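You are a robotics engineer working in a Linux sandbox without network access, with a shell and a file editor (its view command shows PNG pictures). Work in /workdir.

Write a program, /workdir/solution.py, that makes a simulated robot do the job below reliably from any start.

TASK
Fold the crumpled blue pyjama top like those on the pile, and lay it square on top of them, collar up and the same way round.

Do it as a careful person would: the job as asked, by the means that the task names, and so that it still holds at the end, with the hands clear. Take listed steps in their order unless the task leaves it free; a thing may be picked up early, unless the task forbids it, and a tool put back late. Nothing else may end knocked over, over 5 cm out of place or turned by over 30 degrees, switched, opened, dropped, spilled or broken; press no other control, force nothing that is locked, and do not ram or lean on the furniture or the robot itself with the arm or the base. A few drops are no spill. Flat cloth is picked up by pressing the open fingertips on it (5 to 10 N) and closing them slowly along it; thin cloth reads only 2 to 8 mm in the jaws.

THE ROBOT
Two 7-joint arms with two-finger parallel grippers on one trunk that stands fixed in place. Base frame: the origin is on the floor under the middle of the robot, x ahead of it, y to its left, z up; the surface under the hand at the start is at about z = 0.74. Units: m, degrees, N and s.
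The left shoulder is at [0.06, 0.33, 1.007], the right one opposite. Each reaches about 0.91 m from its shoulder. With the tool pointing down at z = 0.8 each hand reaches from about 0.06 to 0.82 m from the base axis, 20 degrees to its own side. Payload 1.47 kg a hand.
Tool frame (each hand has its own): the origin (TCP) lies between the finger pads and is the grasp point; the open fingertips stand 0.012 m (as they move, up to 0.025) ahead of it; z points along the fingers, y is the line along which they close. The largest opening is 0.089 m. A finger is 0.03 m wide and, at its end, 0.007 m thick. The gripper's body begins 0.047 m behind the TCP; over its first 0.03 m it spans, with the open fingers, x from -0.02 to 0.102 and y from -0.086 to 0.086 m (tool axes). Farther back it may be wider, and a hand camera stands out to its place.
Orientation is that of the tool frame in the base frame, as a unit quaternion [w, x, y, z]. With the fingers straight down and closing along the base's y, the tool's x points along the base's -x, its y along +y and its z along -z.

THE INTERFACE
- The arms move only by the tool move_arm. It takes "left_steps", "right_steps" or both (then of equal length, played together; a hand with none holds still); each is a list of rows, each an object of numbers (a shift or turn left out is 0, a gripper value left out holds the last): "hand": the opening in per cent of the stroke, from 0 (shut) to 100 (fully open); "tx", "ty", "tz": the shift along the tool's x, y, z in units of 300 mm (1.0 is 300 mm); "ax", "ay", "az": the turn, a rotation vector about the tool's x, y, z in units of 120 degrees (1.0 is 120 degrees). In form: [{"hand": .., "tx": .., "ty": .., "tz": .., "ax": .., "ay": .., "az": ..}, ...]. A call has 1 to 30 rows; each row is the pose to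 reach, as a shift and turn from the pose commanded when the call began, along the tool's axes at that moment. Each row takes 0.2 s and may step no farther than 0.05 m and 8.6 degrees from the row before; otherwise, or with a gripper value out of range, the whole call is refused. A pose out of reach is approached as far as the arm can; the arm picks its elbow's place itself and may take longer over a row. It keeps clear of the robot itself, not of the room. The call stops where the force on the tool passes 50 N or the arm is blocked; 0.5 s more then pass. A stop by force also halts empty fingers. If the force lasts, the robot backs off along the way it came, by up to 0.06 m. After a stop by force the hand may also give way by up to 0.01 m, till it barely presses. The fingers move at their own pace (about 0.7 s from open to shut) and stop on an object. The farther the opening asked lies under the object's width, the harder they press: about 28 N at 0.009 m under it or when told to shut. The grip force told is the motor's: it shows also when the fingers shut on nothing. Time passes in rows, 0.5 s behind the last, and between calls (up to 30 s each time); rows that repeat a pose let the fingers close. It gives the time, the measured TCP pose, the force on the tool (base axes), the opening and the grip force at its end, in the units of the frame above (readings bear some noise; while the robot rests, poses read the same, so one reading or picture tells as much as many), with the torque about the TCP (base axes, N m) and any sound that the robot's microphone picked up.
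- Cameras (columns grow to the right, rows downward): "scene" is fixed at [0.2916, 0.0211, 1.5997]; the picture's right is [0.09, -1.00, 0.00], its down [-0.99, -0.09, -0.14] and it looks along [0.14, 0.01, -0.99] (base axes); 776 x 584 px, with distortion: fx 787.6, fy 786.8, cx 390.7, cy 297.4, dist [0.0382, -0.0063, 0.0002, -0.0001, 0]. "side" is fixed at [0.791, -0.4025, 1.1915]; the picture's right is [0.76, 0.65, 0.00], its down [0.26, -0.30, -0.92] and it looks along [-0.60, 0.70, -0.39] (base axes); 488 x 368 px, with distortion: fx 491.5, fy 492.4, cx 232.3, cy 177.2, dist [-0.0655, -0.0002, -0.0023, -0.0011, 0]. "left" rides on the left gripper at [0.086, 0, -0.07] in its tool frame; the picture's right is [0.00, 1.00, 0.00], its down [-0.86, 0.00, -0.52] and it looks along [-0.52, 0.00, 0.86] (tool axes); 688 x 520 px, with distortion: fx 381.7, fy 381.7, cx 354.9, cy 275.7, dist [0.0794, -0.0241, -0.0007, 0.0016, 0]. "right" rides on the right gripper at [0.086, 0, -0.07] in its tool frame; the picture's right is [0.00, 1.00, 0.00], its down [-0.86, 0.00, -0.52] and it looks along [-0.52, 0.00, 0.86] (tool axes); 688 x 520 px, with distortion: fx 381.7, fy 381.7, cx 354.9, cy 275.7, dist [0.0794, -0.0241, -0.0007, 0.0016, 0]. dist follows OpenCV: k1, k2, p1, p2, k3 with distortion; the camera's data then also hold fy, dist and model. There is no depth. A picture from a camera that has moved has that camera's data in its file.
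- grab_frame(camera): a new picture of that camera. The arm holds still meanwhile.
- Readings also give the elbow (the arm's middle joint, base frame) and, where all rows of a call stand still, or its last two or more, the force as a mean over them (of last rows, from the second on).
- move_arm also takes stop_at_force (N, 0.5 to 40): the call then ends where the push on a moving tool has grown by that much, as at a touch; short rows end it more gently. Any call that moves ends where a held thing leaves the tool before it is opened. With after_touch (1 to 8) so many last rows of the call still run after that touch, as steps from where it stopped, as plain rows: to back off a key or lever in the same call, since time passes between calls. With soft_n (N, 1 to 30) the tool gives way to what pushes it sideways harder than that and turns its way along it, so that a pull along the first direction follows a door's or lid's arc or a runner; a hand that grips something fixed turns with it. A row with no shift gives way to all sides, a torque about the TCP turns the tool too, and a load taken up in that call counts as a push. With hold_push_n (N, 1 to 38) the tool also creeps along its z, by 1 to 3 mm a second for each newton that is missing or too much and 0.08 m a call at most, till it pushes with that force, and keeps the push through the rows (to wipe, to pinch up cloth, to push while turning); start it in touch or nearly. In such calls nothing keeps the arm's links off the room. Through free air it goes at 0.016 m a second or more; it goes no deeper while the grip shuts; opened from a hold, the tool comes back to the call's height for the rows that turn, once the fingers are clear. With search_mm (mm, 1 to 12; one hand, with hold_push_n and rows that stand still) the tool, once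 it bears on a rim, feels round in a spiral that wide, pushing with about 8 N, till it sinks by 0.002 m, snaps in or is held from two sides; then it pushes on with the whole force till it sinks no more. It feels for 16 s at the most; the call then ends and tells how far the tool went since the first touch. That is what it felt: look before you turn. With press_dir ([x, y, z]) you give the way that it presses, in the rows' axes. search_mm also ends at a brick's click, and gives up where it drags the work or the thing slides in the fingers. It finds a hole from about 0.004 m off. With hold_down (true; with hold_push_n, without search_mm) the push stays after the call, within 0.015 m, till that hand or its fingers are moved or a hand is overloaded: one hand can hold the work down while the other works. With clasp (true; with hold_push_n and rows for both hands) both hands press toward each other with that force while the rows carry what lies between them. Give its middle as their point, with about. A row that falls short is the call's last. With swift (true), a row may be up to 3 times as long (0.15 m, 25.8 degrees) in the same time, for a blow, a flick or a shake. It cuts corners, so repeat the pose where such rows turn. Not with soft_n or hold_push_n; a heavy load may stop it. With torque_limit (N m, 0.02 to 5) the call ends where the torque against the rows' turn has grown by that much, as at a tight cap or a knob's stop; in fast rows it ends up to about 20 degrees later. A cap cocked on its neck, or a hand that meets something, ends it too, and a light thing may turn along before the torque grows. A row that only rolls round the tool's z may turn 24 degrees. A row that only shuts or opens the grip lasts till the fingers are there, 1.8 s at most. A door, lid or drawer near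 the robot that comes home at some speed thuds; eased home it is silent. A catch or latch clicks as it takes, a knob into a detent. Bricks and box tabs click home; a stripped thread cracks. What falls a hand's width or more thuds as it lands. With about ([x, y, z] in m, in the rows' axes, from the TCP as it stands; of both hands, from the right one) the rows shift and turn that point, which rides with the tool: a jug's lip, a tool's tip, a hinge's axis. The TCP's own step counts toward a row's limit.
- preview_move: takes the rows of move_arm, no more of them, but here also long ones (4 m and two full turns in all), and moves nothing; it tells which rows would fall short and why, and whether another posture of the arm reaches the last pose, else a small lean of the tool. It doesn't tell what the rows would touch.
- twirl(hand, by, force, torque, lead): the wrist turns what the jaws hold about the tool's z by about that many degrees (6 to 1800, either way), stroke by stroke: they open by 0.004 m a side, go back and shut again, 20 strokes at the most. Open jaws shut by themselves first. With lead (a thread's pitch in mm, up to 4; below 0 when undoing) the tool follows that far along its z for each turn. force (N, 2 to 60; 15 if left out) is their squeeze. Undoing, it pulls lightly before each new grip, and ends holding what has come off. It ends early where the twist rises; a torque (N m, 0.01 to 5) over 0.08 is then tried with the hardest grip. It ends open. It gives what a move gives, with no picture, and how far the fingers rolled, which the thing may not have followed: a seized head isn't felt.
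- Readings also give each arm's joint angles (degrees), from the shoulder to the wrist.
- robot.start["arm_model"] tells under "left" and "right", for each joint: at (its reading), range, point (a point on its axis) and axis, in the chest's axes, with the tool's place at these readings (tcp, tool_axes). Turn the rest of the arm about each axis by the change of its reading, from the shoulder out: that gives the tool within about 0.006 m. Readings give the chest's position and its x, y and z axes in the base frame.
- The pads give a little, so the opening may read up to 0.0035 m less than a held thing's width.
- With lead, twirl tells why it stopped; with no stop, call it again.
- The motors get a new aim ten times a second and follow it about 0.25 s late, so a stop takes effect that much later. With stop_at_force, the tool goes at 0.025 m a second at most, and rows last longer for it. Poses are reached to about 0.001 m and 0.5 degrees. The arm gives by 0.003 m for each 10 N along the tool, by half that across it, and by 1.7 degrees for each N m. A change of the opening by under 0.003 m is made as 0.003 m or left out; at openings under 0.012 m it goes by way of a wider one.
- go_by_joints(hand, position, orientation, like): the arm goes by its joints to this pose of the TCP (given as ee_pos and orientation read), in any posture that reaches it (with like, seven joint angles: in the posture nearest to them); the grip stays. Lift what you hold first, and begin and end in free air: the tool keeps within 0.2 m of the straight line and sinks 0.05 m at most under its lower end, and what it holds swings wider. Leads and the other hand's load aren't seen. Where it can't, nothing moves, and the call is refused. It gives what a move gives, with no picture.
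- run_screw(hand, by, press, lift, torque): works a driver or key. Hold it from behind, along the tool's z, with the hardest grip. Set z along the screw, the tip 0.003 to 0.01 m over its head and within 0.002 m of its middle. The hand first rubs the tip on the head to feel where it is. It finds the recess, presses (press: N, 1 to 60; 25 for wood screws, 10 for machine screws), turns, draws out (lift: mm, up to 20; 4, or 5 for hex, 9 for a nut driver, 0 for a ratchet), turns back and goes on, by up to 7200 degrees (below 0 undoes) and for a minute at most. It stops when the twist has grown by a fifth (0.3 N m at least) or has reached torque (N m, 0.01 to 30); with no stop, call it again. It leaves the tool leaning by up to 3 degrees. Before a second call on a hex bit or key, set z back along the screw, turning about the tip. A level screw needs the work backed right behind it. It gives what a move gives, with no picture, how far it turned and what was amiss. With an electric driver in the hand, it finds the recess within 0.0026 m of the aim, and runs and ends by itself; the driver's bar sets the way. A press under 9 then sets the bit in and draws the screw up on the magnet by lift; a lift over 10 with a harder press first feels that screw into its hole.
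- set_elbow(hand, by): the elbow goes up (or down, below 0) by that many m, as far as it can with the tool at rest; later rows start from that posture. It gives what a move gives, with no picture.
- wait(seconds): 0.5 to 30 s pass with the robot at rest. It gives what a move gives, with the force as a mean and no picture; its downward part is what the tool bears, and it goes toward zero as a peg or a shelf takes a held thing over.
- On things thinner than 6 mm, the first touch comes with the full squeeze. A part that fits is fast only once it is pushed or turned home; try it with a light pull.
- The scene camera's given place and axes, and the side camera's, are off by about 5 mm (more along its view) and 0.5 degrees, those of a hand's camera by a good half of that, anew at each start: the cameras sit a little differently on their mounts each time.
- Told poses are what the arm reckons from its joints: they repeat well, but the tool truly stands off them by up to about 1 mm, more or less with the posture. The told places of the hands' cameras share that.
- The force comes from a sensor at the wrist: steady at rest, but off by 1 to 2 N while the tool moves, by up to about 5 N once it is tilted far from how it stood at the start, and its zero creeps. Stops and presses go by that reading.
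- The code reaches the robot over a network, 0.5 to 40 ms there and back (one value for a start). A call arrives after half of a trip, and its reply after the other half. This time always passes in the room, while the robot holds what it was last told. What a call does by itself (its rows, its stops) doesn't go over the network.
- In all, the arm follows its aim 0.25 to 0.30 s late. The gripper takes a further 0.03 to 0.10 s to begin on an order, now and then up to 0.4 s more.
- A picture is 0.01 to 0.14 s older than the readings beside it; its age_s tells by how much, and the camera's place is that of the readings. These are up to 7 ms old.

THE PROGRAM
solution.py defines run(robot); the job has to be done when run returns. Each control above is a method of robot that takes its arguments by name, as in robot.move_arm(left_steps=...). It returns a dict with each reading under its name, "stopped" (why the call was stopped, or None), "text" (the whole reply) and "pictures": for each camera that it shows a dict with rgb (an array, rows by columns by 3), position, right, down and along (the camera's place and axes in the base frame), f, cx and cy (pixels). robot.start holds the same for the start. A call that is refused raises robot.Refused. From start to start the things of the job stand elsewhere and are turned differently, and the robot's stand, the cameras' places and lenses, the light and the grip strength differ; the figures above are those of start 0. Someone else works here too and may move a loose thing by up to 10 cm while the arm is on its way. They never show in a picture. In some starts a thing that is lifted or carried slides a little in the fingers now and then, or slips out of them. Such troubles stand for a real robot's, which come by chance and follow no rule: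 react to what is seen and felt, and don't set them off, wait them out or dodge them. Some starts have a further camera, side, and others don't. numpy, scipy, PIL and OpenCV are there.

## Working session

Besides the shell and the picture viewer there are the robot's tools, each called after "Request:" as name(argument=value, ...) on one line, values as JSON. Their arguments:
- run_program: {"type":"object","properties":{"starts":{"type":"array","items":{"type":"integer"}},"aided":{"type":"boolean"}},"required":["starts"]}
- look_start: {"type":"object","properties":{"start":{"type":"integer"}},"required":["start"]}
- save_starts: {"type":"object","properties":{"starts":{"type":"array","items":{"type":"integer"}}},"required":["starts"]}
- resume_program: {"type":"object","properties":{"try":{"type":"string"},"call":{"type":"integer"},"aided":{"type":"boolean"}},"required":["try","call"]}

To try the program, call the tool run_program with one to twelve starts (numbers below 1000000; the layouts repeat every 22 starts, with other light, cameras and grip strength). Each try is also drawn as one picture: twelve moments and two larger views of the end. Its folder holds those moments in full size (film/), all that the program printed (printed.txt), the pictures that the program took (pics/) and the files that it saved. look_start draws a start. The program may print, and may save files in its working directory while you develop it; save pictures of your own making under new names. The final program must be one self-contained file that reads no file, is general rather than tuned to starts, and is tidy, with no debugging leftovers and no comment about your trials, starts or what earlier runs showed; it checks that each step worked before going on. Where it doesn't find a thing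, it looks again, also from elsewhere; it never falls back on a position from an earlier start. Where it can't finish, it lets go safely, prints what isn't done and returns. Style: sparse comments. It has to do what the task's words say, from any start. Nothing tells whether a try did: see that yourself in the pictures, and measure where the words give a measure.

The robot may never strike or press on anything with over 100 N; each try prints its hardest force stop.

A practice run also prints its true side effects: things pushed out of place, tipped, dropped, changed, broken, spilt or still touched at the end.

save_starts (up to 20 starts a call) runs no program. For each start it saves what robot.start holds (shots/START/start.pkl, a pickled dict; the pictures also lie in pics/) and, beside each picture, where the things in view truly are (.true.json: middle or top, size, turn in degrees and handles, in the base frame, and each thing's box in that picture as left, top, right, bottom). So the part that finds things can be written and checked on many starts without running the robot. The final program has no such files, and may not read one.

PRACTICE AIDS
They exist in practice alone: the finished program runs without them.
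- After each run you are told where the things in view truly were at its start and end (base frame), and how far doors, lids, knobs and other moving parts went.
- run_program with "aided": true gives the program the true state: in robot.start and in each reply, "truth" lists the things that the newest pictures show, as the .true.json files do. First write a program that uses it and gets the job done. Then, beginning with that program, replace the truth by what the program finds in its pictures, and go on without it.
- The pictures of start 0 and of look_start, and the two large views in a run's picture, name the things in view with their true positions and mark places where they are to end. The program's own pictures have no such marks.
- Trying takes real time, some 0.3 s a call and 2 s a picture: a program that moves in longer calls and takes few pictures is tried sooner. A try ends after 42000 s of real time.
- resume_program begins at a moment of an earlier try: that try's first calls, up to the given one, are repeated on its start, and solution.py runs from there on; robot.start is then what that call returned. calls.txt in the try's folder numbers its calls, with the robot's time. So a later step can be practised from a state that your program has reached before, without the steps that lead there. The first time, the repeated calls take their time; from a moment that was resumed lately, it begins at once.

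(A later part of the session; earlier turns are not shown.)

View /workdir/view/d.png

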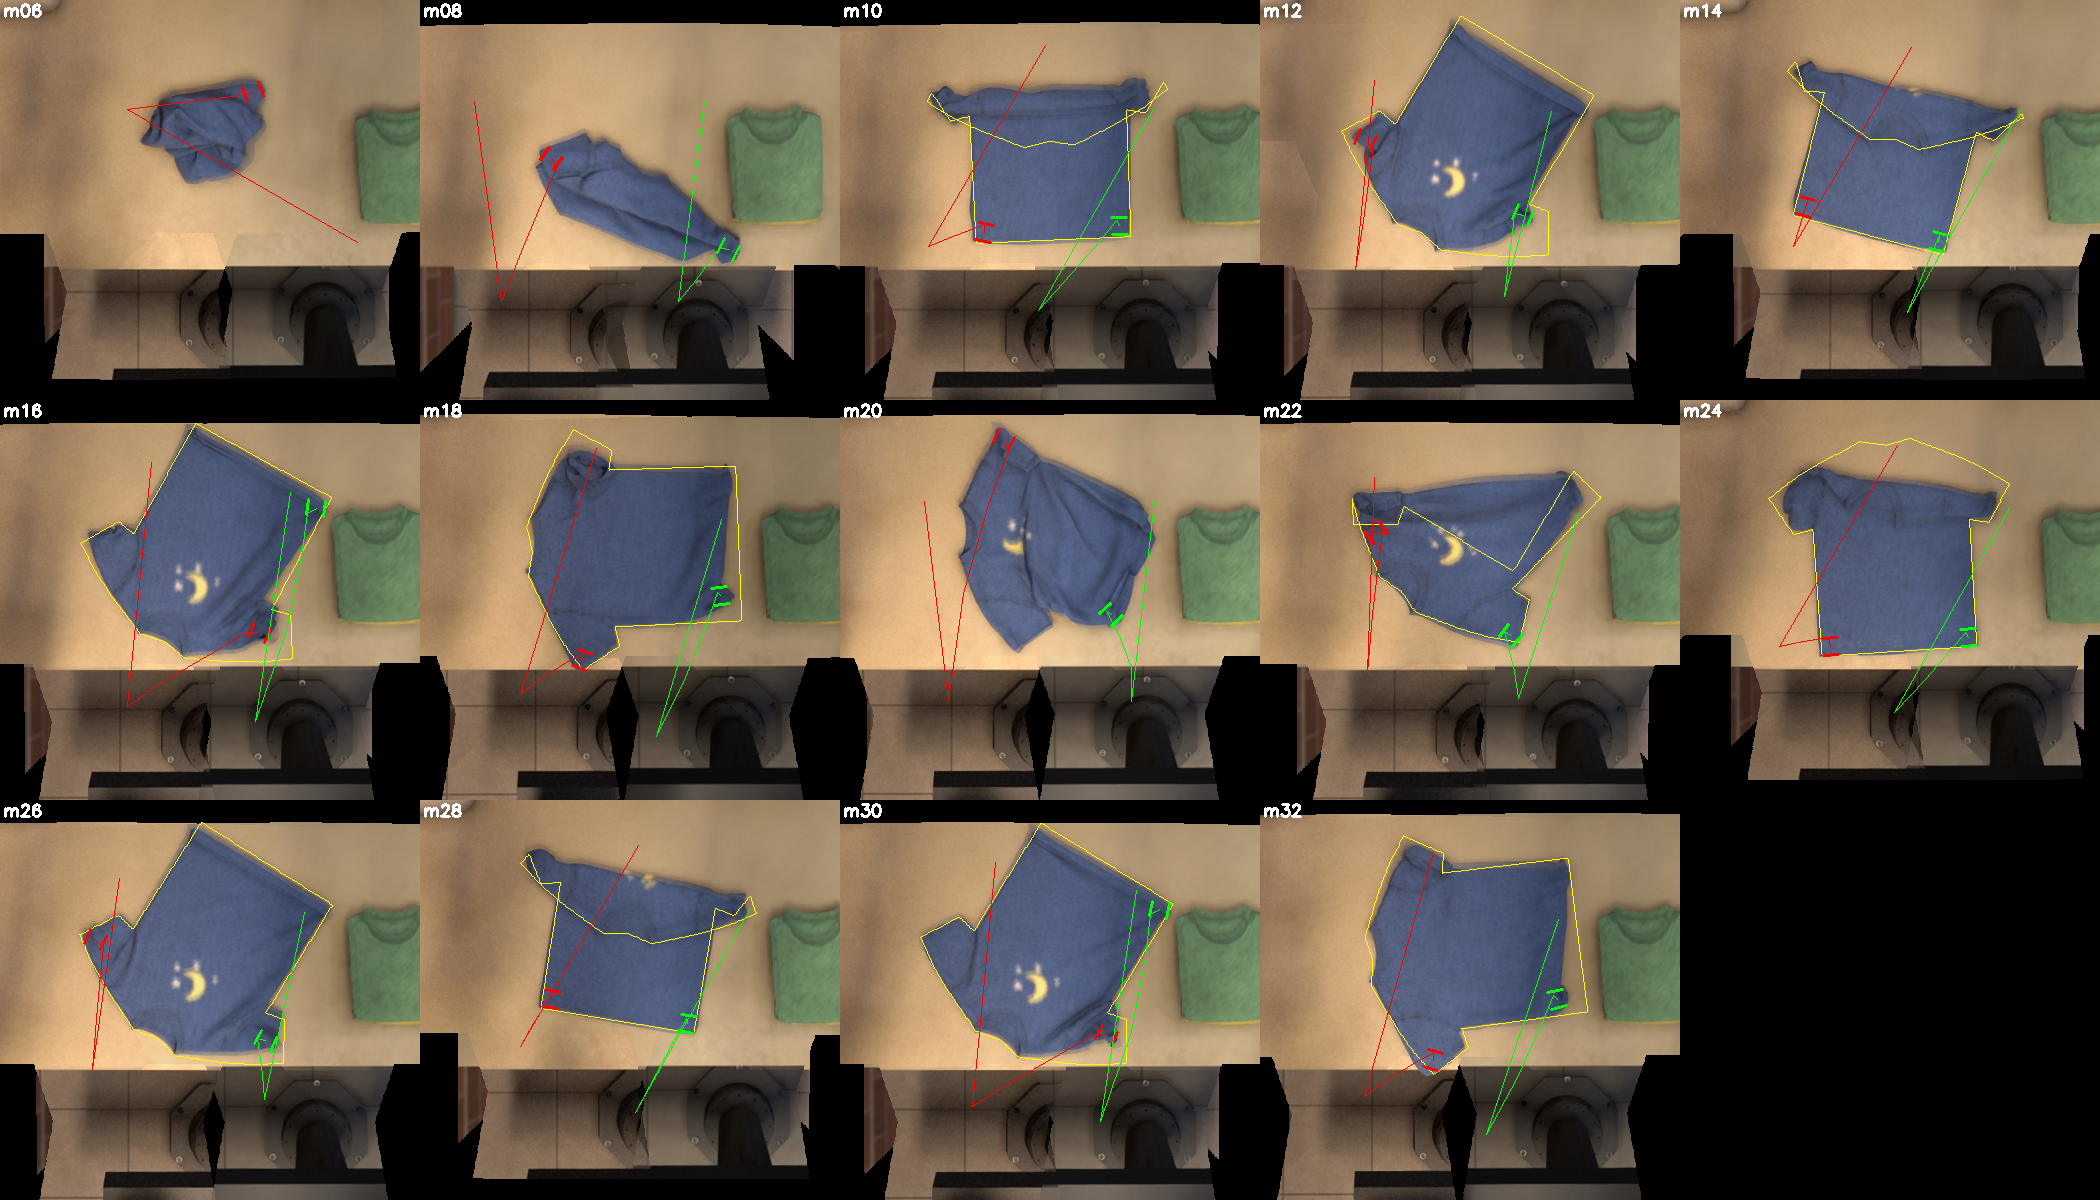

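```bash
cd /workdir; grep -v '^   #\|PICS\|FOUND' runs/008_start36/log.txt | cut -c1-230
```

```text
BOX centre [0.603, -0.113] axis 2.0 w 0.175 l 0.214 fill 0.96 spill 0.004
SURVEY edge 0.397 height 0.7397 pile 0.7805 None
FIT n106 motif True err 3.65 worst 0.297 centre [0.822, 0.303] turn 252.2 crease 0 offset 1.000
FIT n106 motif True err 2.34 worst 0.211 centre [0.619, 0.158] turn 191.6 crease 1 offset 0.009
ACT cost 0.2 strip {'left': [0.76, 0.18, 0.75, 19.23, 4.72, 1.65]} -> {'left': [0.46, -0.03, 0.76, 19.23, 15.0, 25.98]} {}
FIT n124 motif False err 2.69 worst 0.145 centre [0.434, 0.187] turn -4.0 crease 0 offset 1.000
FIT n124 motif False err 1.29 worst 0.063 centre [0.601, 0.102] turn 156.1 crease -179 offset -0.000
ACT cost 1.6 ends {'left': [0.62, 0.33, 0.75, -36.86, 0.0, -0.0], 'right': [0.44, -0.03, 0.75, -27.83, 0.0, 0.0]} -> {'left': [0.74, 0.48, 0.76, -9.56, -3.64, 5.84], 'right': [0.74, 0.02, 0.76, -0.53, 5.98, 18.6]} {}
FIT n146 motif True err 1.49 worst 0.124 centre [0.668, 0.23] turn 272.7 crease 0 offset 1.000
FIT n146 motif True err 0.22 worst 0.035 centre [0.668, 0.23] turn 272.5 crease 90 offset 0.097
   hold (('hem', 1), ('cuff', 1)) front 0.92 44.2 flaws [0.0, 1.0]
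   hold (('hem', -1), ('cuff', -1)) front 0.92 53.6 flaws [0.0, 1.0]
   hold (('hem', 1), ('hem', -1)) front 0.92 19.3 flaws [0.0, 0.0]
   hold (('cuff', 1), ('cuff', -1)) front 0.92 51.5 flaws [1.0, 1.0]
ACT cost 19.3  {'left': [0.47, 0.36, 0.75, 77.47, 0.0, 0.0], 'right': [0.49, 0.09, 0.75, 92.47, 0.0, 0.0]} -> {'left': [0.85, 0.24, 0.76, 43.92, 23.18, 9.22], 'right': [0.72, 0.02, 0.76, 58.92, -0.82, 28.39]} {}
FIT n144 motif True err 1.26 worst 0.069 centre [0.651, 0.216] turn 59.2 crease 0 offset 1.000
READY False misses 0 corners [0.02, 0.028, 0.027, 0.071] neck 0.006 hem 0.023 strain 22.7
   hold (('hem', 1), ('cuff', 1)) front 1.0 None flaws [0.4, 0.7]
   hold (('hem', -1), ('cuff', -1)) front 1.0 None flaws [0.5, 1.0]
   hold (('hem', 1), ('hem', -1)) front 1.0 50.1 flaws [0.4, 0.5]
   hold (('cuff', 1), ('cuff', -1)) front 1.0 46.1 flaws [0.7, 1.0]
ACT cost 46.1  {'left': [0.66, 0.43, 0.75, -22.27, 0.0, -0.0], 'right': [0.51, 0.12, 0.75, -24.33, 0.0, 0.0]} -> {'left': [0.78, 0.41, 0.75, -6.79, 3.23, 9.05], 'right': [0.72, 0.06, 0.76, -8.85, 2.69, 24.37]} {}
FIT n146 motif False err 1.44 worst 0.125 centre [0.673, 0.271] turn 255.4 crease 0 offset 1.000
FIT n146 motif False err 0.17 worst 0.016 centre [0.671, 0.271] turn 255.3 crease 92 offset 0.098
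   hold (('hem', 1), ('cuff', 1)) front 0.33 39.6 flaws [0.0, 1.0]
   hold (('hem', -1), ('cuff', -1)) front 0.33 None flaws [0.0, 1.0]
   hold (('hem', 1), ('hem', -1)) front 0.33 26.9 flaws [0.0, 0.0]
   hold (('cuff', 1), ('cuff', -1)) front 0.33 54.6 flaws [1.0, 1.0]
ACT cost 26.9  {'left': [0.53, 0.45, 0.75, 75.33, 0.0, 0.0], 'right': [0.46, 0.18, 0.75, 75.33, 0.0, 0.0]} -> {'left': [0.85, 0.24, 0.76, 60.55, 21.68, 9.33], 'right': [0.72, 0.02, 0.76, 60.55, -0.73, 28.22]} {}
FIT n147 motif True err 0.93 worst 0.059 centre [0.637, 0.213] turn 61.4 crease 0 offset 1.000
READY False misses 0 corners [0.013, 0.02, 0.016, 0.06] neck 0.015 hem 0.008 strain 16.8
   hold (('hem', 1), ('cuff', 1)) front 1.0 None flaws [0.4, 0.2]
   hold (('hem', -1), ('cuff', -1)) front 1.0 42.8 flaws [0.4, 1.0]
   hold (('hem', 1), ('hem', -1)) front 1.0 50.7 flaws [0.4, 0.4]
   hold (('cuff', 1), ('cuff', -1)) front 1.0 44.9 flaws [0.2, 1.0]
ACT cost 42.8  {'left': [0.47, 0.12, 0.75, -22.12, 0.0, 0.0], 'right': [0.72, 0.01, 0.75, -6.59, 9.93, -1.15]} -> {'left': [0.81, 0.34, 0.75, -99.48, 10.72, 4.08], 'right': [0.76, 0.06, 0.76, -83.95, 12.1, 27.12]} {}
FIT n147 motif True err 0.96 worst 0.040 centre [0.645, 0.228] turn 2.3 crease 0 offset 1.000
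READY False misses 0 corners [0.016, 0.047, 0.042, 0.0] neck 0.016 hem 0.033 strain 21.0
   hold (('hem', 1), ('cuff', 1)) front 1.0 48.1 flaws [0.4, 1.0]
   hold (('hem', -1), ('cuff', -1)) front 1.0 42.8 flaws [1.0, 0.0]
   hold (('hem', 1), ('hem', -1)) front 1.0 68.6 flaws [0.4, 1.0]
   hold (('cuff', 1), ('cuff', -1)) front 1.0 69.6 flaws [1.0, 0.0]
ACT cost 42.8  {'left': [0.42, 0.33, 0.75, 68.74, 0.0, 0.0], 'right': [0.55, 0.06, 0.75, 99.27, 0.0, 0.0]} -> {'left': [0.84, 0.31, 0.75, 14.41, 19.29, 7.28], 'right': [0.7, 0.05, 0.76, 44.94, -1.67, 24.96]} {}
       ['left hand out of reach, approached as far as the arm can: row 1']
FIT n140 motif True err 1.67 worst 0.102 centre [0.653, 0.191] turn 6.7 crease 0 offset 1.000
FIT n140 motif True err 0.78 worst 0.084 centre [0.674, 0.19] turn -1.1 crease -29 offset 0.110
ACT cost 4.6 ends {'left': [0.86, 0.32, 0.75, -26.68, 22.34, -11.23], 'right': [0.51, 0.11, 0.75, -46.24, 0.0, 0.0]} -> {'left': [0.74, 0.48, 0.76, 31.7, -3.64, 5.84], 'right': [0.74, 0.02, 0.76, 12.14, 5.98, 18.6]} {}
       ['left hand out of reach, approached as far as the arm can: row 1']
FIT n140 motif True err 1.87 worst 0.170 centre [0.696, 0.25] turn 50.3 crease 0 offset 1.000
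FIT n140 motif True err 0.34 worst 0.032 centre [0.705, 0.245] turn 45.5 crease -38 offset 0.067
   hold (('hem', 1), ('cuff', 1)) front 1.0 None flaws [0.4, 1.0]
   hold (('hem', -1), ('cuff', -1)) front 1.0 None flaws [1.0, 0.0]
   hold (('hem', 1), ('hem', -1)) front 1.0 None flaws [0.4, 1.0]
   hold (('cuff', 1), ('cuff', -1)) front 1.0 32.6 flaws [0.5, 0.0]
ACT cost 32.6  {'left': [0.67, 0.44, 0.75, 35.38, 0.0, 0.0], 'right': [0.47, 0.17, 0.75, -38.01, 0.0, 0.0]} -> {'left': [0.78, 0.44, 0.75, 62.58, 6.04, 10.69], 'right': [0.71, 0.03, 0.76, -10.81, 0.61, 21.98]} {}
       ['left hand out of reach, approached as far as the arm can: row 1']
FIT n147 motif False err 1.19 worst 0.089 centre [0.645, 0.273] turn 273.7 crease 0 offset 1.000
READY False misses 0 corners [0.001, 0.033, 0.002, 0.032] neck 0.09 hem 0.001 strain 22.7
   hold (('hem', 1), ('cuff', 1)) front 0.0 50.0 flaws [0.0, 1.0]
   hold (('hem', -1), ('cuff', -1)) front 0.0 75.9 flaws [0.0, 0.8]
   hold (('hem', 1), ('hem', -1)) front 0.0 30.8 flaws [0.0, 0.0]
   hold (('cuff', 1), ('cuff', -1)) front 0.0 61.5 flaws [1.0, 0.8]
ACT cost 30.8  {'left': [0.45, 0.4, 0.75, 93.72, 0.0, 0.0], 'right': [0.46, 0.12, 0.75, 93.72, 0.0, 0.0]} -> {'left': [0.85, 0.26, 0.76, 60.54, 21.85, 10.92], 'right': [0.72, 0.04, 0.76, 60.54, 0.23, 29.59]} {}
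       ['left hand out of reach, approached as far as the arm can: row 1']
FIT n149 motif True err 0.65 worst 0.033 centre [0.637, 0.247] turn 57.8 crease 0 offset 1.000
READY False misses 1 corners [0.016, 0.01, 0.007, 0.035] neck 0.011 hem 0.007 strain 17.0
   hold (('hem', 1), ('cuff', 1)) front 1.0 None flaws [0.4, 0.0]
   hold (('hem', -1), ('cuff', -1)) front 1.0 50.3 flaws [0.4, 1.0]
   hold (('hem', 1), ('hem', -1)) front 1.0 52.1 flaws [0.4, 0.4]
   hold (('cuff', 1), ('cuff', -1)) front 1.0 47.5 flaws [0.0, 1.0]
ACT cost 47.5  {'left': [0.66, 0.48, 0.75, -23.64, 0.0, -0.0], 'right': [0.46, 0.14, 0.75, -25.71, 0.0, 0.0]} -> {'left': [0.78, 0.43, 0.75, -3.37, 4.62, 9.99], 'right': [0.71, 0.06, 0.76, -5.43, 2.66, 24.43]} {}
       ['left hand out of reach, approached as far as the arm can: row 1']
FIT n144 motif True err 1.50 worst 0.130 centre [0.704, 0.245] turn 260.8 crease 0 offset 1.000
FIT n144 motif True err 0.13 worst 0.016 centre [0.704, 0.246] turn 260.7 crease 89 offset 0.086
   hold (('hem', 1), ('cuff', 1)) front 0.7 45.8 flaws [0.0, 1.0]
   hold (('hem', -1), ('cuff', -1)) front 0.7 None flaws [0.0, 1.0]
   hold (('hem', 1), ('hem', -1)) front 0.7 26.6 flaws [0.0, 0.0]
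   hold (('cuff', 1), ('cuff', -1)) front 0.7 65.6 flaws [1.0, 1.0]
ACT cost 26.6  {'left': [0.54, 0.41, 0.75, 80.66, 0.0, 0.0], 'right': [0.49, 0.14, 0.75, 80.66, 0.0, 0.0]} -> {'left': [0.85, 0.24, 0.76, 61.44, 23.18, 9.22], 'right': [0.72, 0.01, 0.76, 61.44, -0.67, 28.1]} {}
       ['left hand out of reach, approached as far as the arm can: row 1']
FIT n148 motif True err 0.72 worst 0.047 centre [0.636, 0.222] turn 58.5 crease 0 offset 1.000
READY False misses 1 corners [0.015, 0.006, 0.008, 0.045] neck 0.009 hem 0.01 strain 15.0
   hold (('hem', 1), ('cuff', 1)) front 1.0 None flaws [0.4, 0.0]
   hold (('hem', -1), ('cuff', -1)) front 1.0 47.2 flaws [0.4, 1.0]
   hold (('hem', 1), ('hem', -1)) front 1.0 56.3 flaws [0.4, 0.4]
   hold (('cuff', 1), ('cuff', -1)) front 1.0 52.1 flaws [0.0, 1.0]
ACT cost 47.2  {'left': [0.47, 0.11, 0.75, -25.03, 0.0, 0.0], 'right': [0.72, 0.01, 0.75, -9.5, 9.86, -1.65]} -> {'left': [0.81, 0.34, 0.75, -103.07, 10.72, 4.08], 'right': [0.76, 0.06, 0.76, -87.54, 12.27, 26.81]} {}
       ['left hand out of reach, approached as far as the arm can: row 1']
FIT n148 motif True err 0.92 worst 0.046 centre [0.644, 0.223] turn 7.2 crease 0 offset 1.000
READY False misses 1 corners [0.01, 0.027, 0.042, 0.0] neck 0.017 hem 0.039 strain 21.0
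   hold (('hem', 1), ('cuff', 1)) front 1.0 54.3 flaws [0.4, 0.7]
   hold (('hem', -1), ('cuff', -1)) front 1.0 47.0 flaws [1.0, 0.0]
   hold (('hem', 1), ('hem', -1)) front 1.0 76.5 flaws [0.4, 1.0]
   hold (('cuff', 1), ('cuff', -1)) front 1.0 65.2 flaws [0.7, 0.0]
ACT cost 47.0  {'left': [0.42, 0.31, 0.75, 73.7, 0.0, 0.0], 'right': [0.54, 0.06, 0.75, 104.23, 0.0, 0.0]} -> {'left': [0.84, 0.31, 0.75, 19.42, 16.29, 7.37], 'right': [0.7, 0.05, 0.76, 49.95, -1.67, 24.96]} {}
SET DOWN <run_path>.GiveUp: time
END 429.1 None
```

View /workdir/view/e.png

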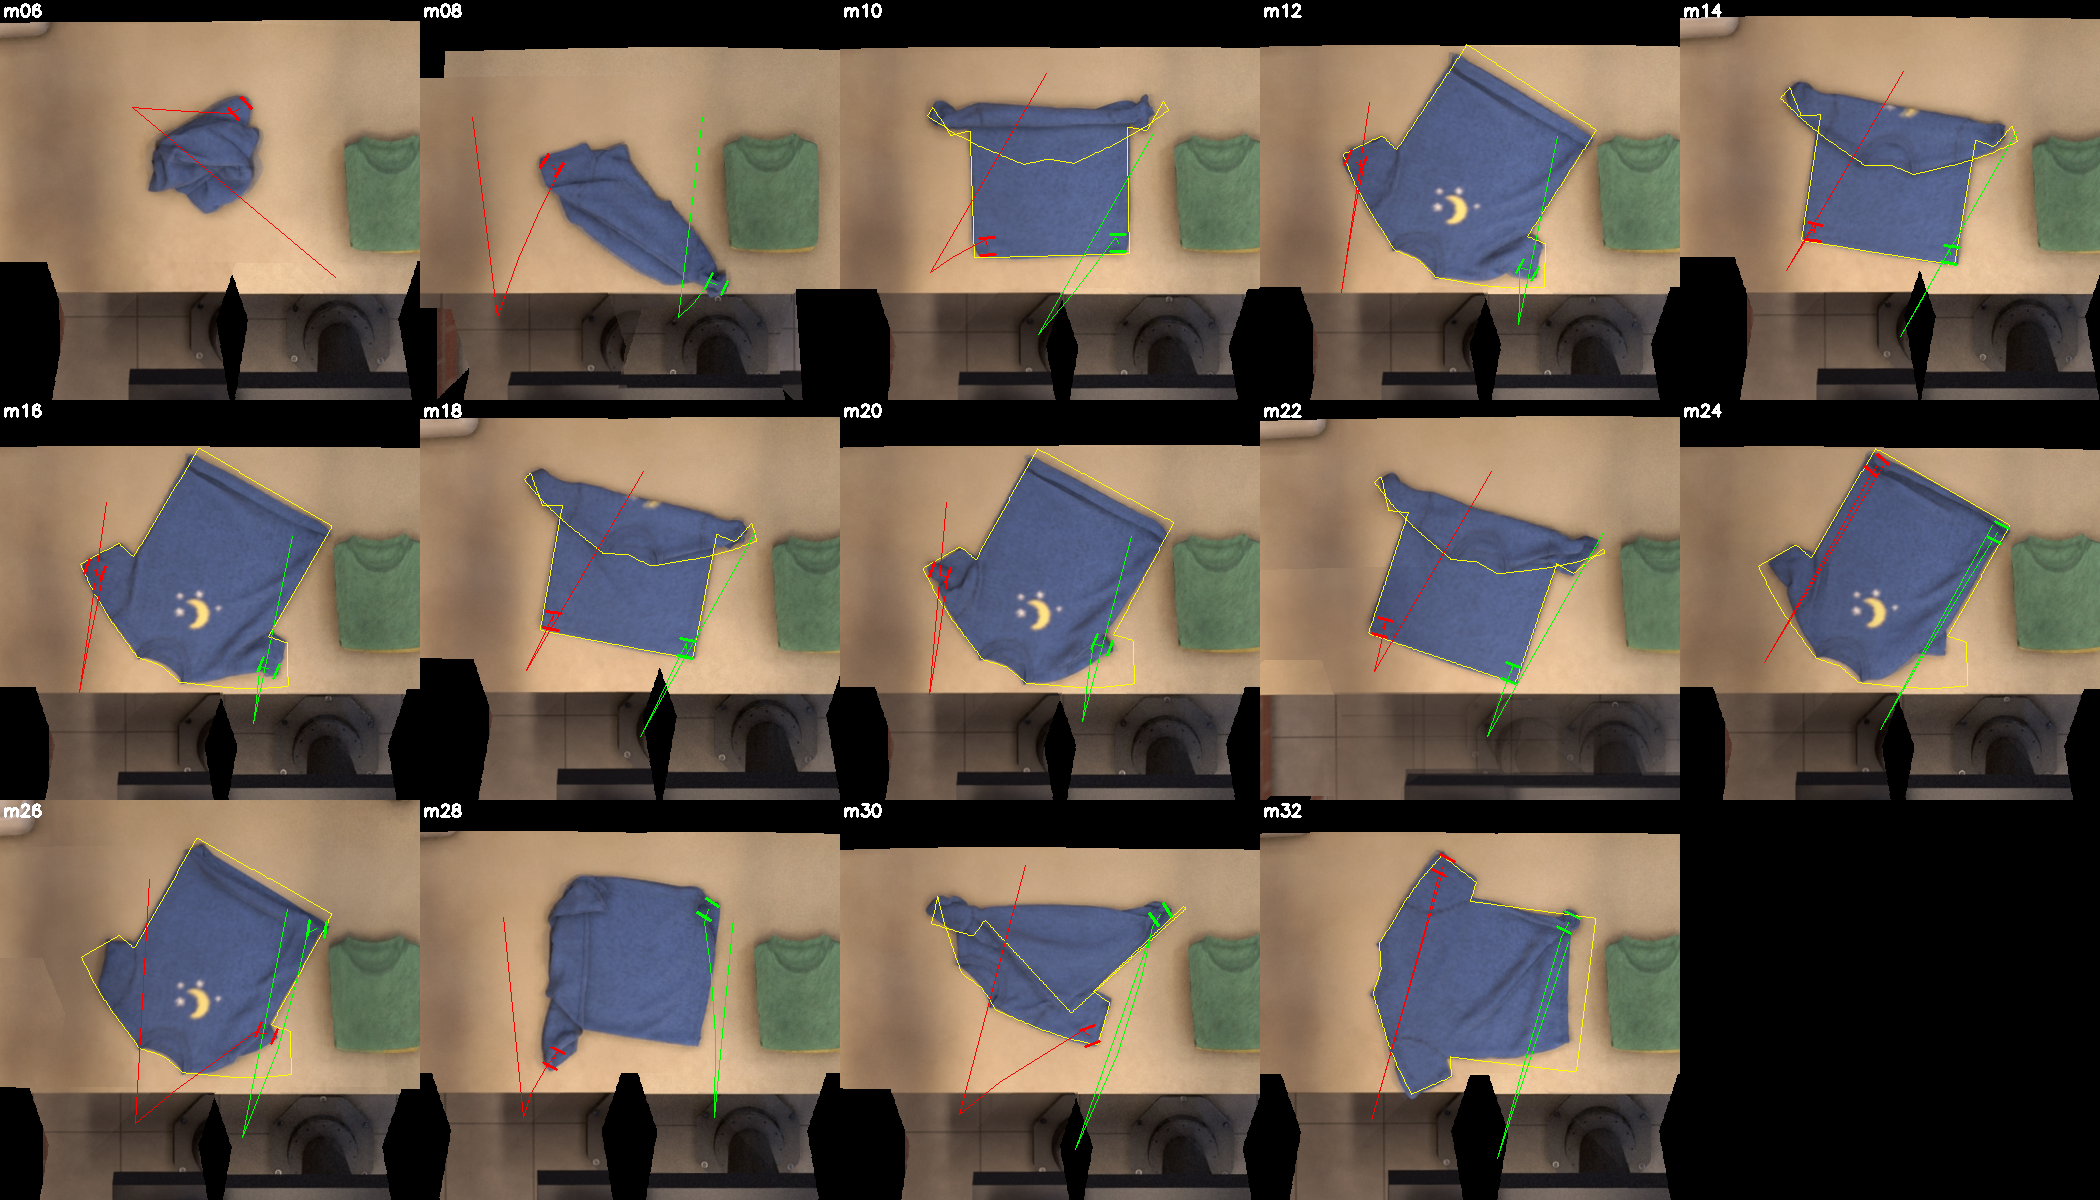

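```bash
cd /workdir; grep -v '^   #\|PICS\|FOUND' runs/008_start23/log.txt | cut -c1-230
```

```text
BOX centre [0.549, -0.063] axis 1.8 w 0.174 l 0.213 fill 0.96 spill 0.004
SURVEY edge 0.349 height 0.7395 pile 0.7816 None
FIT n106 motif False err 3.63 worst 0.304 centre [0.725, 0.404] turn 344.7 crease 0 offset 1.000
FIT n106 motif False err 2.31 worst 0.213 centre [0.6, 0.172] turn 207.5 crease 3 offset 0.008
ACT cost 0.2 strip {'left': [0.72, 0.24, 0.75, 40.76, 0.0, 0.0]} -> {'left': [0.38, 0.05, 0.76, 40.76, 19.28, 22.98]} {}
FIT n124 motif False err 2.70 worst 0.196 centre [0.426, 0.234] turn 88.1 crease 0 offset 1.000
FIT n124 motif False err 1.17 worst 0.085 centre [0.395, 0.293] turn 219.8 crease -89 offset 0.002
ACT cost 1.0 ends {'left': [0.61, 0.37, 0.75, -32.21, 0.0, -0.0], 'right': [0.37, 0.04, 0.75, -25.51, 0.0, 0.0]} -> {'left': [0.7, 0.53, 0.76, 3.63, -8.51, 6.67], 'right': [0.7, 0.07, 0.76, 10.33, 3.13, 20.58]} {}
       ['right hand out of reach, approached as far as the arm can: row 1']
FIT n147 motif False err 1.49 worst 0.132 centre [0.637, 0.28] turn 272.0 crease 0 offset 1.000
FIT n147 motif False err 0.26 worst 0.026 centre [0.636, 0.28] turn 271.5 crease 90 offset 0.095
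   hold (('hem', 1), ('cuff', 1)) front 0.35 40.8 flaws [0.0, 1.0]
   hold (('hem', -1), ('cuff', -1)) front 0.35 62.3 flaws [0.0, 1.0]
   hold (('hem', 1), ('hem', -1)) front 0.35 20.8 flaws [0.0, 0.0]
   hold (('cuff', 1), ('cuff', -1)) front 0.35 50.9 flaws [1.0, 1.0]
ACT cost 20.8  {'left': [0.45, 0.4, 0.75, 91.49, 0.0, 0.0], 'right': [0.45, 0.14, 0.75, 91.49, 0.0, 0.0]} -> {'left': [0.79, 0.29, 0.75, 60.41, 8.46, 12.91], 'right': [0.67, 0.07, 0.76, 60.41, -7.15, 27.32]} {}
       ['right hand out of reach, approached as far as the arm can: row 1']
FIT n149 motif True err 0.71 worst 0.030 centre [0.592, 0.275] turn 56.5 crease 0 offset 1.000
READY False misses 0 corners [0.027, 0.005, 0.017, 0.025] neck 0.004 hem 0.023 strain 7.8
   hold (('hem', 1), ('cuff', 1)) front 1.0 None flaws [0.5, 0.0]
   hold (('hem', -1), ('cuff', -1)) front 1.0 None flaws [0.4, 0.6]
   hold (('hem', 1), ('hem', -1)) front 1.0 45.2 flaws [0.5, 0.4]
   hold (('cuff', 1), ('cuff', -1)) front 1.0 32.9 flaws [0.0, 0.6]
ACT cost 32.9  {'left': [0.62, 0.51, 0.75, -24.93, 0.0, -0.0], 'right': [0.4, 0.17, 0.75, -26.99, 0.0, 0.0]} -> {'left': [0.74, 0.49, 0.75, -2.97, -4.69, 10.91], 'right': [0.67, 0.11, 0.76, -5.03, -2.82, 24.58]} {}
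       ['left hand out of reach, approached as far as the arm can: row 1']
FIT n144 motif False err 1.54 worst 0.137 centre [0.64, 0.306] turn 261.5 crease 0 offset 1.000
FIT n144 motif False err 0.15 worst 0.021 centre [0.64, 0.305] turn 260.8 crease 89 offset 0.087
   hold (('hem', 1), ('cuff', 1)) front 0.41 39.1 flaws [0.0, 1.0]
   hold (('hem', -1), ('cuff', -1)) front 0.41 None flaws [0.0, 1.0]
   hold (('hem', 1), ('hem', -1)) front 0.41 23.6 flaws [0.0, 0.0]
   hold (('cuff', 1), ('cuff', -1)) front 0.41 54.2 flaws [1.0, 1.0]
ACT cost 23.6  {'left': [0.48, 0.47, 0.75, 80.83, 0.0, 0.0], 'right': [0.43, 0.19, 0.75, 80.83, 0.0, 0.0]} -> {'left': [0.8, 0.29, 0.75, 61.43, 9.96, 12.88], 'right': [0.67, 0.06, 0.76, 61.43, -7.01, 27.09]} {}
FIT n150 motif True err 0.65 worst 0.033 centre [0.586, 0.27] turn 59.5 crease 0 offset 1.000
READY False misses 0 corners [0.018, 0.008, 0.01, 0.031] neck 0.009 hem 0.012 strain 8.2
   hold (('hem', 1), ('cuff', 1)) front 1.0 None flaws [0.4, 0.0]
   hold (('hem', -1), ('cuff', -1)) front 1.0 None flaws [0.4, 0.8]
   hold (('hem', 1), ('hem', -1)) front 1.0 47.0 flaws [0.4, 0.4]
   hold (('cuff', 1), ('cuff', -1)) front 1.0 39.5 flaws [0.0, 0.8]
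ACT cost 39.5  {'left': [0.6, 0.51, 0.75, -21.94, 0.0, -0.0], 'right': [0.4, 0.16, 0.75, -24.01, 0.0, 0.0]} -> {'left': [0.74, 0.48, 0.75, -2.89, -4.67, 10.83], 'right': [0.67, 0.11, 0.76, -4.95, -2.85, 24.61]} {}
FIT n145 motif False err 1.50 worst 0.137 centre [0.655, 0.303] turn 259.6 crease 0 offset 1.000
FIT n145 motif False err 0.16 worst 0.017 centre [0.655, 0.303] turn 259.4 crease 88 offset 0.089
   hold (('hem', 1), ('cuff', 1)) front 0.4 39.1 flaws [0.0, 1.0]
   hold (('hem', -1), ('cuff', -1)) front 0.4 None flaws [0.0, 1.0]
   hold (('hem', 1), ('hem', -1)) front 0.4 27.8 flaws [0.0, 0.0]
   hold (('cuff', 1), ('cuff', -1)) front 0.4 None flaws [1.0, 1.0]
ACT cost 27.8  {'left': [0.5, 0.47, 0.75, 79.42, 0.0, 0.0], 'right': [0.44, 0.2, 0.75, 79.42, 0.0, 0.0]} -> {'left': [0.8, 0.29, 0.75, 62.36, 8.46, 12.95], 'right': [0.67, 0.06, 0.76, 62.36, -7.03, 27.13]} {}
FIT n145 motif True err 1.04 worst 0.077 centre [0.586, 0.262] turn 61.5 crease 0 offset 1.000
READY False misses 0 corners [0.019, 0.011, 0.022, 0.079] neck 0.005 hem 0.018 strain 8.6
   hold (('hem', 1), ('cuff', 1)) front 1.0 None flaws [0.4, 0.0]
   hold (('hem', -1), ('cuff', -1)) front 1.0 None flaws [0.4, 1.0]
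   hold (('hem', 1), ('hem', -1)) front 1.0 47.4 flaws [0.4, 0.4]
   hold (('cuff', 1), ('cuff', -1)) front 1.0 45.9 flaws [0.0, 1.0]
ACT cost 45.9  {'left': [0.59, 0.49, 0.75, -19.94, 0.0, -0.0], 'right': [0.45, 0.17, 0.75, -22.01, 0.0, 0.0]} -> {'left': [0.73, 0.48, 0.75, -6.26, -4.65, 10.75], 'right': [0.67, 0.11, 0.76, -8.32, -2.84, 24.6]} {}
       ['left hand out of reach, approached as far as the arm can: row 1']
FIT n147 motif False err 1.39 worst 0.114 centre [0.619, 0.32] turn 251.0 crease 0 offset 1.000
FIT n147 motif False err 0.12 worst 0.013 centre [0.62, 0.32] turn 251.2 crease 91 offset 0.101
   hold (('hem', 1), ('cuff', 1)) front 0.3 38.8 flaws [0.0, 1.0]
   hold (('hem', -1), ('cuff', -1)) front 0.3 None flaws [0.0, 1.0]
   hold (('hem', 1), ('hem', -1)) front 0.3 29.7 flaws [0.0, 0.0]
   hold (('cuff', 1), ('cuff', -1)) front 0.3 57.9 flaws [1.0, 1.0]
ACT cost 29.7  {'left': [0.49, 0.51, 0.75, 71.24, 0.0, 0.0], 'right': [0.39, 0.25, 0.75, 71.24, 0.0, 0.0]} -> {'left': [0.8, 0.29, 0.75, 61.94, 8.46, 12.96], 'right': [0.67, 0.06, 0.76, 61.94, -7.01, 27.1]} {}
FIT n145 motif True err 1.02 worst 0.075 centre [0.586, 0.27] turn 60.2 crease 0 offset 1.000
READY False misses 0 corners [0.012, 0.024, 0.007, 0.077] neck 0.012 hem 0.005 strain 8.5
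   hold (('hem', 1), ('cuff', 1)) front 1.0 None flaws [0.4, 0.5]
   hold (('hem', -1), ('cuff', -1)) front 1.0 None flaws [0.4, 1.0]
   hold (('hem', 1), ('hem', -1)) front 1.0 47.1 flaws [0.4, 0.4]
   hold (('cuff', 1), ('cuff', -1)) front 1.0 51.9 flaws [0.5, 1.0]
ACT cost 47.1  {'left': [0.81, 0.3, 0.75, 45.22, 10.57, 10.65], 'right': [0.67, 0.06, 0.75, 60.22, 2.48, 4.34]} -> {'left': [0.81, 0.29, 0.75, 45.43, 11.45, 12.77], 'right': [0.69, 0.07, 0.76, 60.43, -4.42, 28.61]} {}
FIT n144 motif True err 1.05 worst 0.072 centre [0.607, 0.258] turn 60.8 crease 0 offset 1.000
READY False misses 0 corners [0.018, 0.05, 0.024, 0.074] neck 0.006 hem 0.019 strain 11.1
   hold (('hem', 1), ('cuff', 1)) front 1.0 None flaws [0.4, 1.0]
   hold (('hem', -1), ('cuff', -1)) front 1.0 41.7 flaws [0.4, 1.0]
   hold (('hem', 1), ('hem', -1)) front 1.0 51.4 flaws [0.4, 0.4]
   hold (('cuff', 1), ('cuff', -1)) front 1.0 53.8 flaws [1.0, 1.0]
ACT cost 41.7  {'left': [0.47, 0.15, 0.75, -22.75, 0.0, 0.0], 'right': [0.68, 0.05, 0.75, -7.22, 9.92, -1.26]} -> {'left': [0.78, 0.39, 0.75, -99.22, 4.61, 6.41], 'right': [0.72, 0.11, 0.76, -83.69, 7.65, 28.65]} {}
FIT n140 motif False err 1.61 worst 0.101 centre [0.626, 0.321] turn 353.2 crease 0 offset 1.000
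FIT n140 motif False err 0.42 worst 0.090 centre [0.626, 0.323] turn 352.9 crease 93 offset 0.108
ACT cost 3.4 ends {'left': [0.42, 0.43, 0.75, 63.34, 0.0, 0.0], 'right': [0.72, 0.12, 0.75, 58.57, 13.04, 21.33]} -> {'left': [0.7, 0.53, 0.76, 19.37, -8.51, 6.67], 'right': [0.7, 0.07, 0.76, 14.6, 3.13, 20.58]} {}
       ['right hand out of reach, approached as far as the arm can: row 1']
FIT n140 motif False err 2.48 worst 0.211 centre [0.684, 0.297] turn 55.1 crease 0 offset 1.000
FIT n140 motif False err 0.39 worst 0.027 centre [0.704, 0.292] turn 42.9 crease -45 offset 0.034
   hold (('hem', 1), ('cuff', 1)) front 0.3 None flaws [0.4, 1.0]
   hold (('hem', -1), ('cuff', -1)) front 0.3 45.0 flaws [1.0, 0.0]
   hold (('hem', 1), ('hem', -1)) front 0.3 None flaws [0.4, 1.0]
   hold (('cuff', 1), ('cuff', -1)) front 0.3 None flaws [1.0, 0.0]
ACT cost 45.0  {'left': [0.47, 0.23, 0.75, 109.35, 0.0, 0.0], 'right': [0.71, 0.08, 0.75, 35.78, 12.17, 8.77]} -> {'left': [0.81, 0.36, 0.75, 20.67, 10.29, 10.11], 'right': [0.67, 0.1, 0.76, -52.89, -4.27, 26.19]} {}
FIT n151 motif False err 0.91 worst 0.056 centre [0.576, 0.274] turn 352.7 crease 0 offset 1.000
READY False misses 0 corners [0.032, -0.002, 0.059, 0.0] neck 0.003 hem 0.042 strain 14.8
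   hold (('hem', 1), ('cuff', 1)) front 0.0 45.6 flaws [0.9, 0.4]
   hold (('hem', -1), ('cuff', -1)) front 0.0 53.8 flaws [1.0, 0.0]
   hold (('hem', 1), ('hem', -1)) front 0.0 73.2 flaws [0.9, 1.0]
   hold (('cuff', 1), ('cuff', -1)) front 0.0 None flaws [0.4, 0.0]
ACT cost 45.6  {'left': [0.81, 0.35, 0.75, 61.26, 9.62, 17.54], 'right': [0.7, 0.1, 0.75, 60.73, 7.33, 13.08]} -> {'left': [0.8, 0.36, 0.75, 56.65, 7.29, 10.02], 'right': [0.65, 0.1, 0.76, 56.12, -6.87, 24.67]} {}
SET DOWN <run_path>.GiveUp: time
END 437.4 None
```

```bash
cd /workdir; cat dev/maps.py dev/show.py; ls runs/008_start29 runs/008_start29/pics | head -150 | tr '\n' ' '; sed -n '/BUNDLE/,/SET DOWN/p' runs/008_start29/log.txt | cut -c1-200
```

```text
import sys, glob, cv2, numpy as np
d = sys.argv[1]
pat = sys.argv[2] if len(sys.argv) > 2 else 'act'
cols = int(sys.argv[3]) if len(sys.argv) > 3 else 4
fs = sorted(glob.glob(d + '/m*_act.png'))
last = sorted(glob.glob(d + '/m*_blue.png'))[-1]
if not fs or last > fs[-1]: fs.append(last)
if pat != 'act': fs = sorted(glob.glob(d + f'/m*_{pat}.png'))
ims = []
for f in fs:
    im = cv2.imread(f)[30:430, 20:440].copy()
    cv2.putText(im, f.split('/')[-1][:3], (3, 16), 0, 0.55, (255, 255, 255), 2)
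    ims.append(im)
while len(ims) % cols: ims.append(ims[0] * 0)
cv2.imwrite('view/a.png' if len(sys.argv) < 5 else sys.argv[4], np.vstack([np.hstack(ims[i:i + cols]) for i in range(0, len(ims), cols)]))
import sys,glob
sys.path.insert(0,'/workdir/dev')
from tools import *
# show.py run cams cols width [from to]
run,cams,cols,w=sys.argv[1],sys.argv[2].split(','),int(sys.argv[3]),int(sys.argv[4])
fs=[f for r in run.split(',') for f in sorted(glob.glob(f'/workdir/runs/{r}/pics/*.png')) if f[:-4].split('_')[-1] in cams]
if len(sys.argv)>5:
    fs=[f for f in fs if int(sys.argv[5])<=int(os.path.basename(f)[:3])<=int(sys.argv[6])]
sheet([cv2.imread(f) for f in fs],cols,w,'/workdir/view/a.png',[f.split('/')[-3][4:]+' '+f.split('/')[-1][:-4] for f in fs])
print(len(fs))
runs/008_start29: calls.txt film film.png log.txt m01.npz m01_blue.png m02.npz m02_pile.png m03.npz m03_pile.png m04_clear.png m05.npz m05_blue.png m06_act.png m07.npz m07_blue.png m08_act.png m09.npz m09_blue.png m10_act.png m11.npz m11_blue.png m12_act.png m13.npz m13_blue.png m14_act.png m15.npz m15_blue.png m16_act.png m17.npz m17_blue.png m18_act.png m19.npz m19_blue.png m20_act.png m21.npz m21_blue.png m22.npz m22_pile.png m23_act.png m24.npz m24_blue.png m25_act.png m26.npz m26_blue.png m27.npz m27_blue.png m28_act.png m29.npz m29_blue.png m30_act.png m31.npz m31_blue.png m32_act.png m33.npz m33_blue.png m34_act.png m35.npz m35_blue.png m36_act.png m37.npz m37_blue.png m38_act.png m39.npz m39_blue.png m40_act.png pics printed.txt solution.py  runs/008_start29/pics: 000_left.json 000_left.png 000_right.json 000_right.png 000_scene.json 000_scene.png 000_side.json 000_side.png 005_left.json 005_left.png 006_right.json 006_right.png 008_left.json 008_left.png 009_right.json 009_right.png 019_right.json 019_right.png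 021_right.json 021_right.png 029_left.json 029_left.png 030_right.json 030_right.png 043_scene.json 043_scene.png 044_side.json 044_side.png 049_left.json 049_left.png 050_right.json 050_right.png 064_scene.json 064_scene.png 065_side.json 065_side.png 067_scene.json 067_scene.png 068_side.json 068_side.png 072_left.json 072_left.png 073_right.json 073_right.png 085_scene.json 085_scene.png 086_side.json 086_side.png 088_scene.json 088_scene.png 089_side.json 089_side.png 092_left.json 092_left.png 093_right.json 093_right.png 104_scene.json 104_scene.png 105_side.json 105_side.png 107_scene.json 107_scene.png 108_side.json 108_side.png 111_left.json 111_left.png 112_right.json 112_right.png 124_scene.json 124_scene.png 125_side.json 125_side.png 127_scene.json 127_scene.png 128_side.json 128_side.png 131_left.json 131_left.png BUNDLE at call 161
PICS bundle 163
   #164 257.0s r3695 move5 L [0.396, 0.38, 1.172] F[0.6, -0.3, -0.5] g88.8 q[27, -36, -22, 114, -14, 88, 6] 
   #165 259.2s r3701 move4 R [0.466, -0.104, 1.097] F[-0.2, -0.4, -0.9] g88.3 q[0, -26, 30, 127, -2, 48, 31] 
   #167 260.8s r3707 move5 R [0.463, -0.327, 1.097] F[-0.3, -0.2, -0.8] g88.3 q[0, -37, 0, 140, 0, 46, 0] 
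FOUND pile pics 2 z 0.781 area 0.0353 centre [0.594, -0.217] long [0.249]
BOX centre [0.595, -0.217] axis 1.8 w 0.173 l 0.212 fill 0.96 spill 0.003
   shape fault 0.78
ACT cost 0.1  {'left': [0.66, 0.11, 0.75, -22.76, -9.28, -22.13]} -> {'left': [0.5, -0.22, 0.81, -88.21, 29.99, 0.94]} {}
   #169 264.4s r3720 move3 R [0.396, -0.379, 1.176] F[0.0, 0.0, -0.2] g88.3 q[-2, -31, -4, 113, -1, 87, -6] 
   #170 267.3s r3729 move11 L [0.662, 0.122, 0.884] F[-0.4, 0.6, -0.5] g49.9 q[26, 44, -23, 71, 40, 78, -27] 
   #171 269.0s r3737 move2 L [0.662, 0.124, 0.837] F[0.1, -0.1, -0.1] g49.9 q[25, 46, -22, 75, 41, 72, -30] 
   #172 270.2s r3754 move3 L [0.661, 0.123, 0.775] F[-0.2, 0.1, -0.2] g49.9 q[24, 51, -19, 76, 43, 67, -33] 
   #173 270.9s r3770 move1 L [0.662, 0.123, 0.773] F[-1.4, 1.5, 3.5] g49.9 q[24, 51, -19, 76, 43, 66, -33] 
   #174 271.7s r3788 move1 L [0.663, 0.124, 0.772] F[0.3, 1.6, 4.3] g50.4 q[24, 52, -19, 75, 43, 66, -33] 
   #175 272.5s r3806 move1 L [0.664, 0.124, 0.771] F[-0.6, 2.6, 5.0] g50.9 q[24, 52, -19, 75, 43, 66, -33] 
   #176 274.0s r3845 move5 L [0.655, 0.102, 0.769] F[1.5, 1.8, 6.9] g6.4 q[26, 51, -19, 77, 43, 64, -32] 
   #177 278.6s r3952 move20 L [0.748, -0.2, 1.021] F[-0.1, 0.8, -0.6] g4.0 q[45, 56, -13, 51, 24, 16, -64] 
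   #178 280.9s r4057 move8 L [0.485, -0.221, 0.83] F[-0.2, -0.4, -0.5] g4.0 q[89, 52, -42, 84, 8, 38, -29] 
PICS before release 180
   #181 283.1s r4114 move6 L [0.425, -0.223, 0.931] F[-0.1, 0.0, -0.5] g22.7 q[101, 41, -49, 88, 4, 48, -27] 
   #182 286.9s r4126 move15 L [0.394, 0.381, 1.174] F[0.1, -0.1, -0.7] g22.7 q[136, 35, -159, 114, 15, 90, -23] 
   #183 289.7s r4133 move7 R [0.462, -0.109, 1.109] F[-0.4, -0.5, -0.7] g88.3 q[0, -27, 28, 126, -2, 50, 31] 
   #185 292.0s r4141 move5 R [0.463, -0.325, 1.109] F[-0.2, -0.6, -0.7] g88.3 q[0, -37, 0, 138, 0, 49, 0] 
FOUND blue top pics 2 z 0.793 area 0.0364 centre [0.585, -0.214] long [0.254]
BOX centre [0.591, -0.215] axis 5.4 w 0.161 l 0.242 fill 0.94 spill 0.010
PICS placed 188
   shape fault 0.96
   place fault 1.97 off [-0.004, 0.002] 3.6 out [0.024, -0.005] in [0.001, 0.02] motif [0.024, 0.011]
   shape fault 0.96
ACT cost 0.1  {'left': [0.48, -0.23, 0.75, -84.59, 23.89, 2.26]} -> {'left': [0.49, -0.22, 0.81, -90.02, 30.0, -0.01]} {}
   #189 296.6s r4159 move3 R [0.395, -0.38, 1.175] F[-0.1, 0.0, -0.1] g88.3 q[0, -31, -5, 114, -1, 87, -6] 
   #190 300.2s r4169 move15 L [0.465, -0.228, 0.886] F[0.8, -0.1, 0.3] g49.9 q[94, 53, -52, 77, 22, 53, -36] 
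   #191 301.5s r4172 set_0 L [0.468, -0.226, 0.886] F[0.4, 0.5, -0.7] g49.9 q[73, 41, -19, 78, -11, 51, -18] 
       ['left hand out of reach, approached as far as the arm can: row 1']
   #192 302.6s r4175 move2 L [0.465, -0.228, 0.834] F[0.2, 0.0, -0.4] g49.9 q[73, 46, -19, 79, -11, 46, -17] 
   #193 304.0s r4220 move3 L [0.474, -0.23, 0.792] F[2.7, 3.6, 19.8] g54.1 q[73, 50, -19, 79, -12, 41, -13] 
   #194 304.8s r4250 move1 L [0.471, -0.23, 0.793] F[1.3, 1.5, 15.9] g52.8 q[73, 50, -19, 80, -12, 41, -13] 
   #195 305.5s r4291 move1 L [0.47, -0.23, 0.794] F[0.1, 1.0, 12.5] g52.0 q[73, 50, -19, 79, -12, 41, -13] 
   #196 306.2s r4334 move1 L [0.469, -0.23, 0.794] F[-0.6, 0.9, 11.0] g51.5 q[73, 50, -19, 79, -12, 41, -13] 
   #197 307.0s r4365 move1 L [0.468, -0.23, 0.795] F[-0.9, 0.2, 9.3] g51.5 q[73, 50, -19, 80, -12, 41, -13] 
   #198 308.6s r4423 move5 L [0.489, -0.226, 0.783] F[-0.5, 0.0, 0.9] g2.9 q[69, 52, -18, 76, -11, 42, -16] 
   #199 312.5s r4535 move16 L [0.758, -0.204, 1.038] F[-0.2, 0.4, -1.1] g2.9 q[39, 57, -3, 51, 7, 8, -57] 
   #200 314.8s r4629 move8 L [0.481, -0.218, 0.83] F[0.4, -0.1, -0.5] g2.9 q[84, 47, -34, 87, -3, 35, -24] 
PICS before release 202
   #203 317.1s r4697 move6 L [0.422, -0.218, 0.931] F[0.3, 0.0, -0.2] g21.6 q[95, 35, -40, 91, -6, 46, -22] 
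   #204 321.4s r4711 move15 L [0.396, 0.379, 1.174] F[-0.2, 0.1, -0.2] g21.6 q[69, -52, -37, 110, -37, 103, 30] 
   #205 324.2s r4721 move7 R [0.463, -0.109, 1.108] F[-0.4, -0.4, -0.8] g88.3 q[1, -26, 27, 126, -3, 50, 31] 
   #207 326.5s r4732 move5 R [0.461, -0.325, 1.111] F[0.0, -0.6, -0.8] g88.3 q[1, -38, 0, 138, -1, 49, 1] 
FOUND blue top pics 2 z 0.793 area 0.0455 centre [0.633, -0.22] long [0.287]
BOX centre [0.63, -0.229] axis 13.8 w 0.197 l 0.251 fill 0.92 spill 0.024
PICS placed 210
   shape fault 2.02
   place fault inf off [0.035, -0.013] 12.0 out [0.047, 0.037] in [0.044, 0.033] motif False
SET DOWN <run_path>.Trouble: the top does not lie neatly on the pile
```

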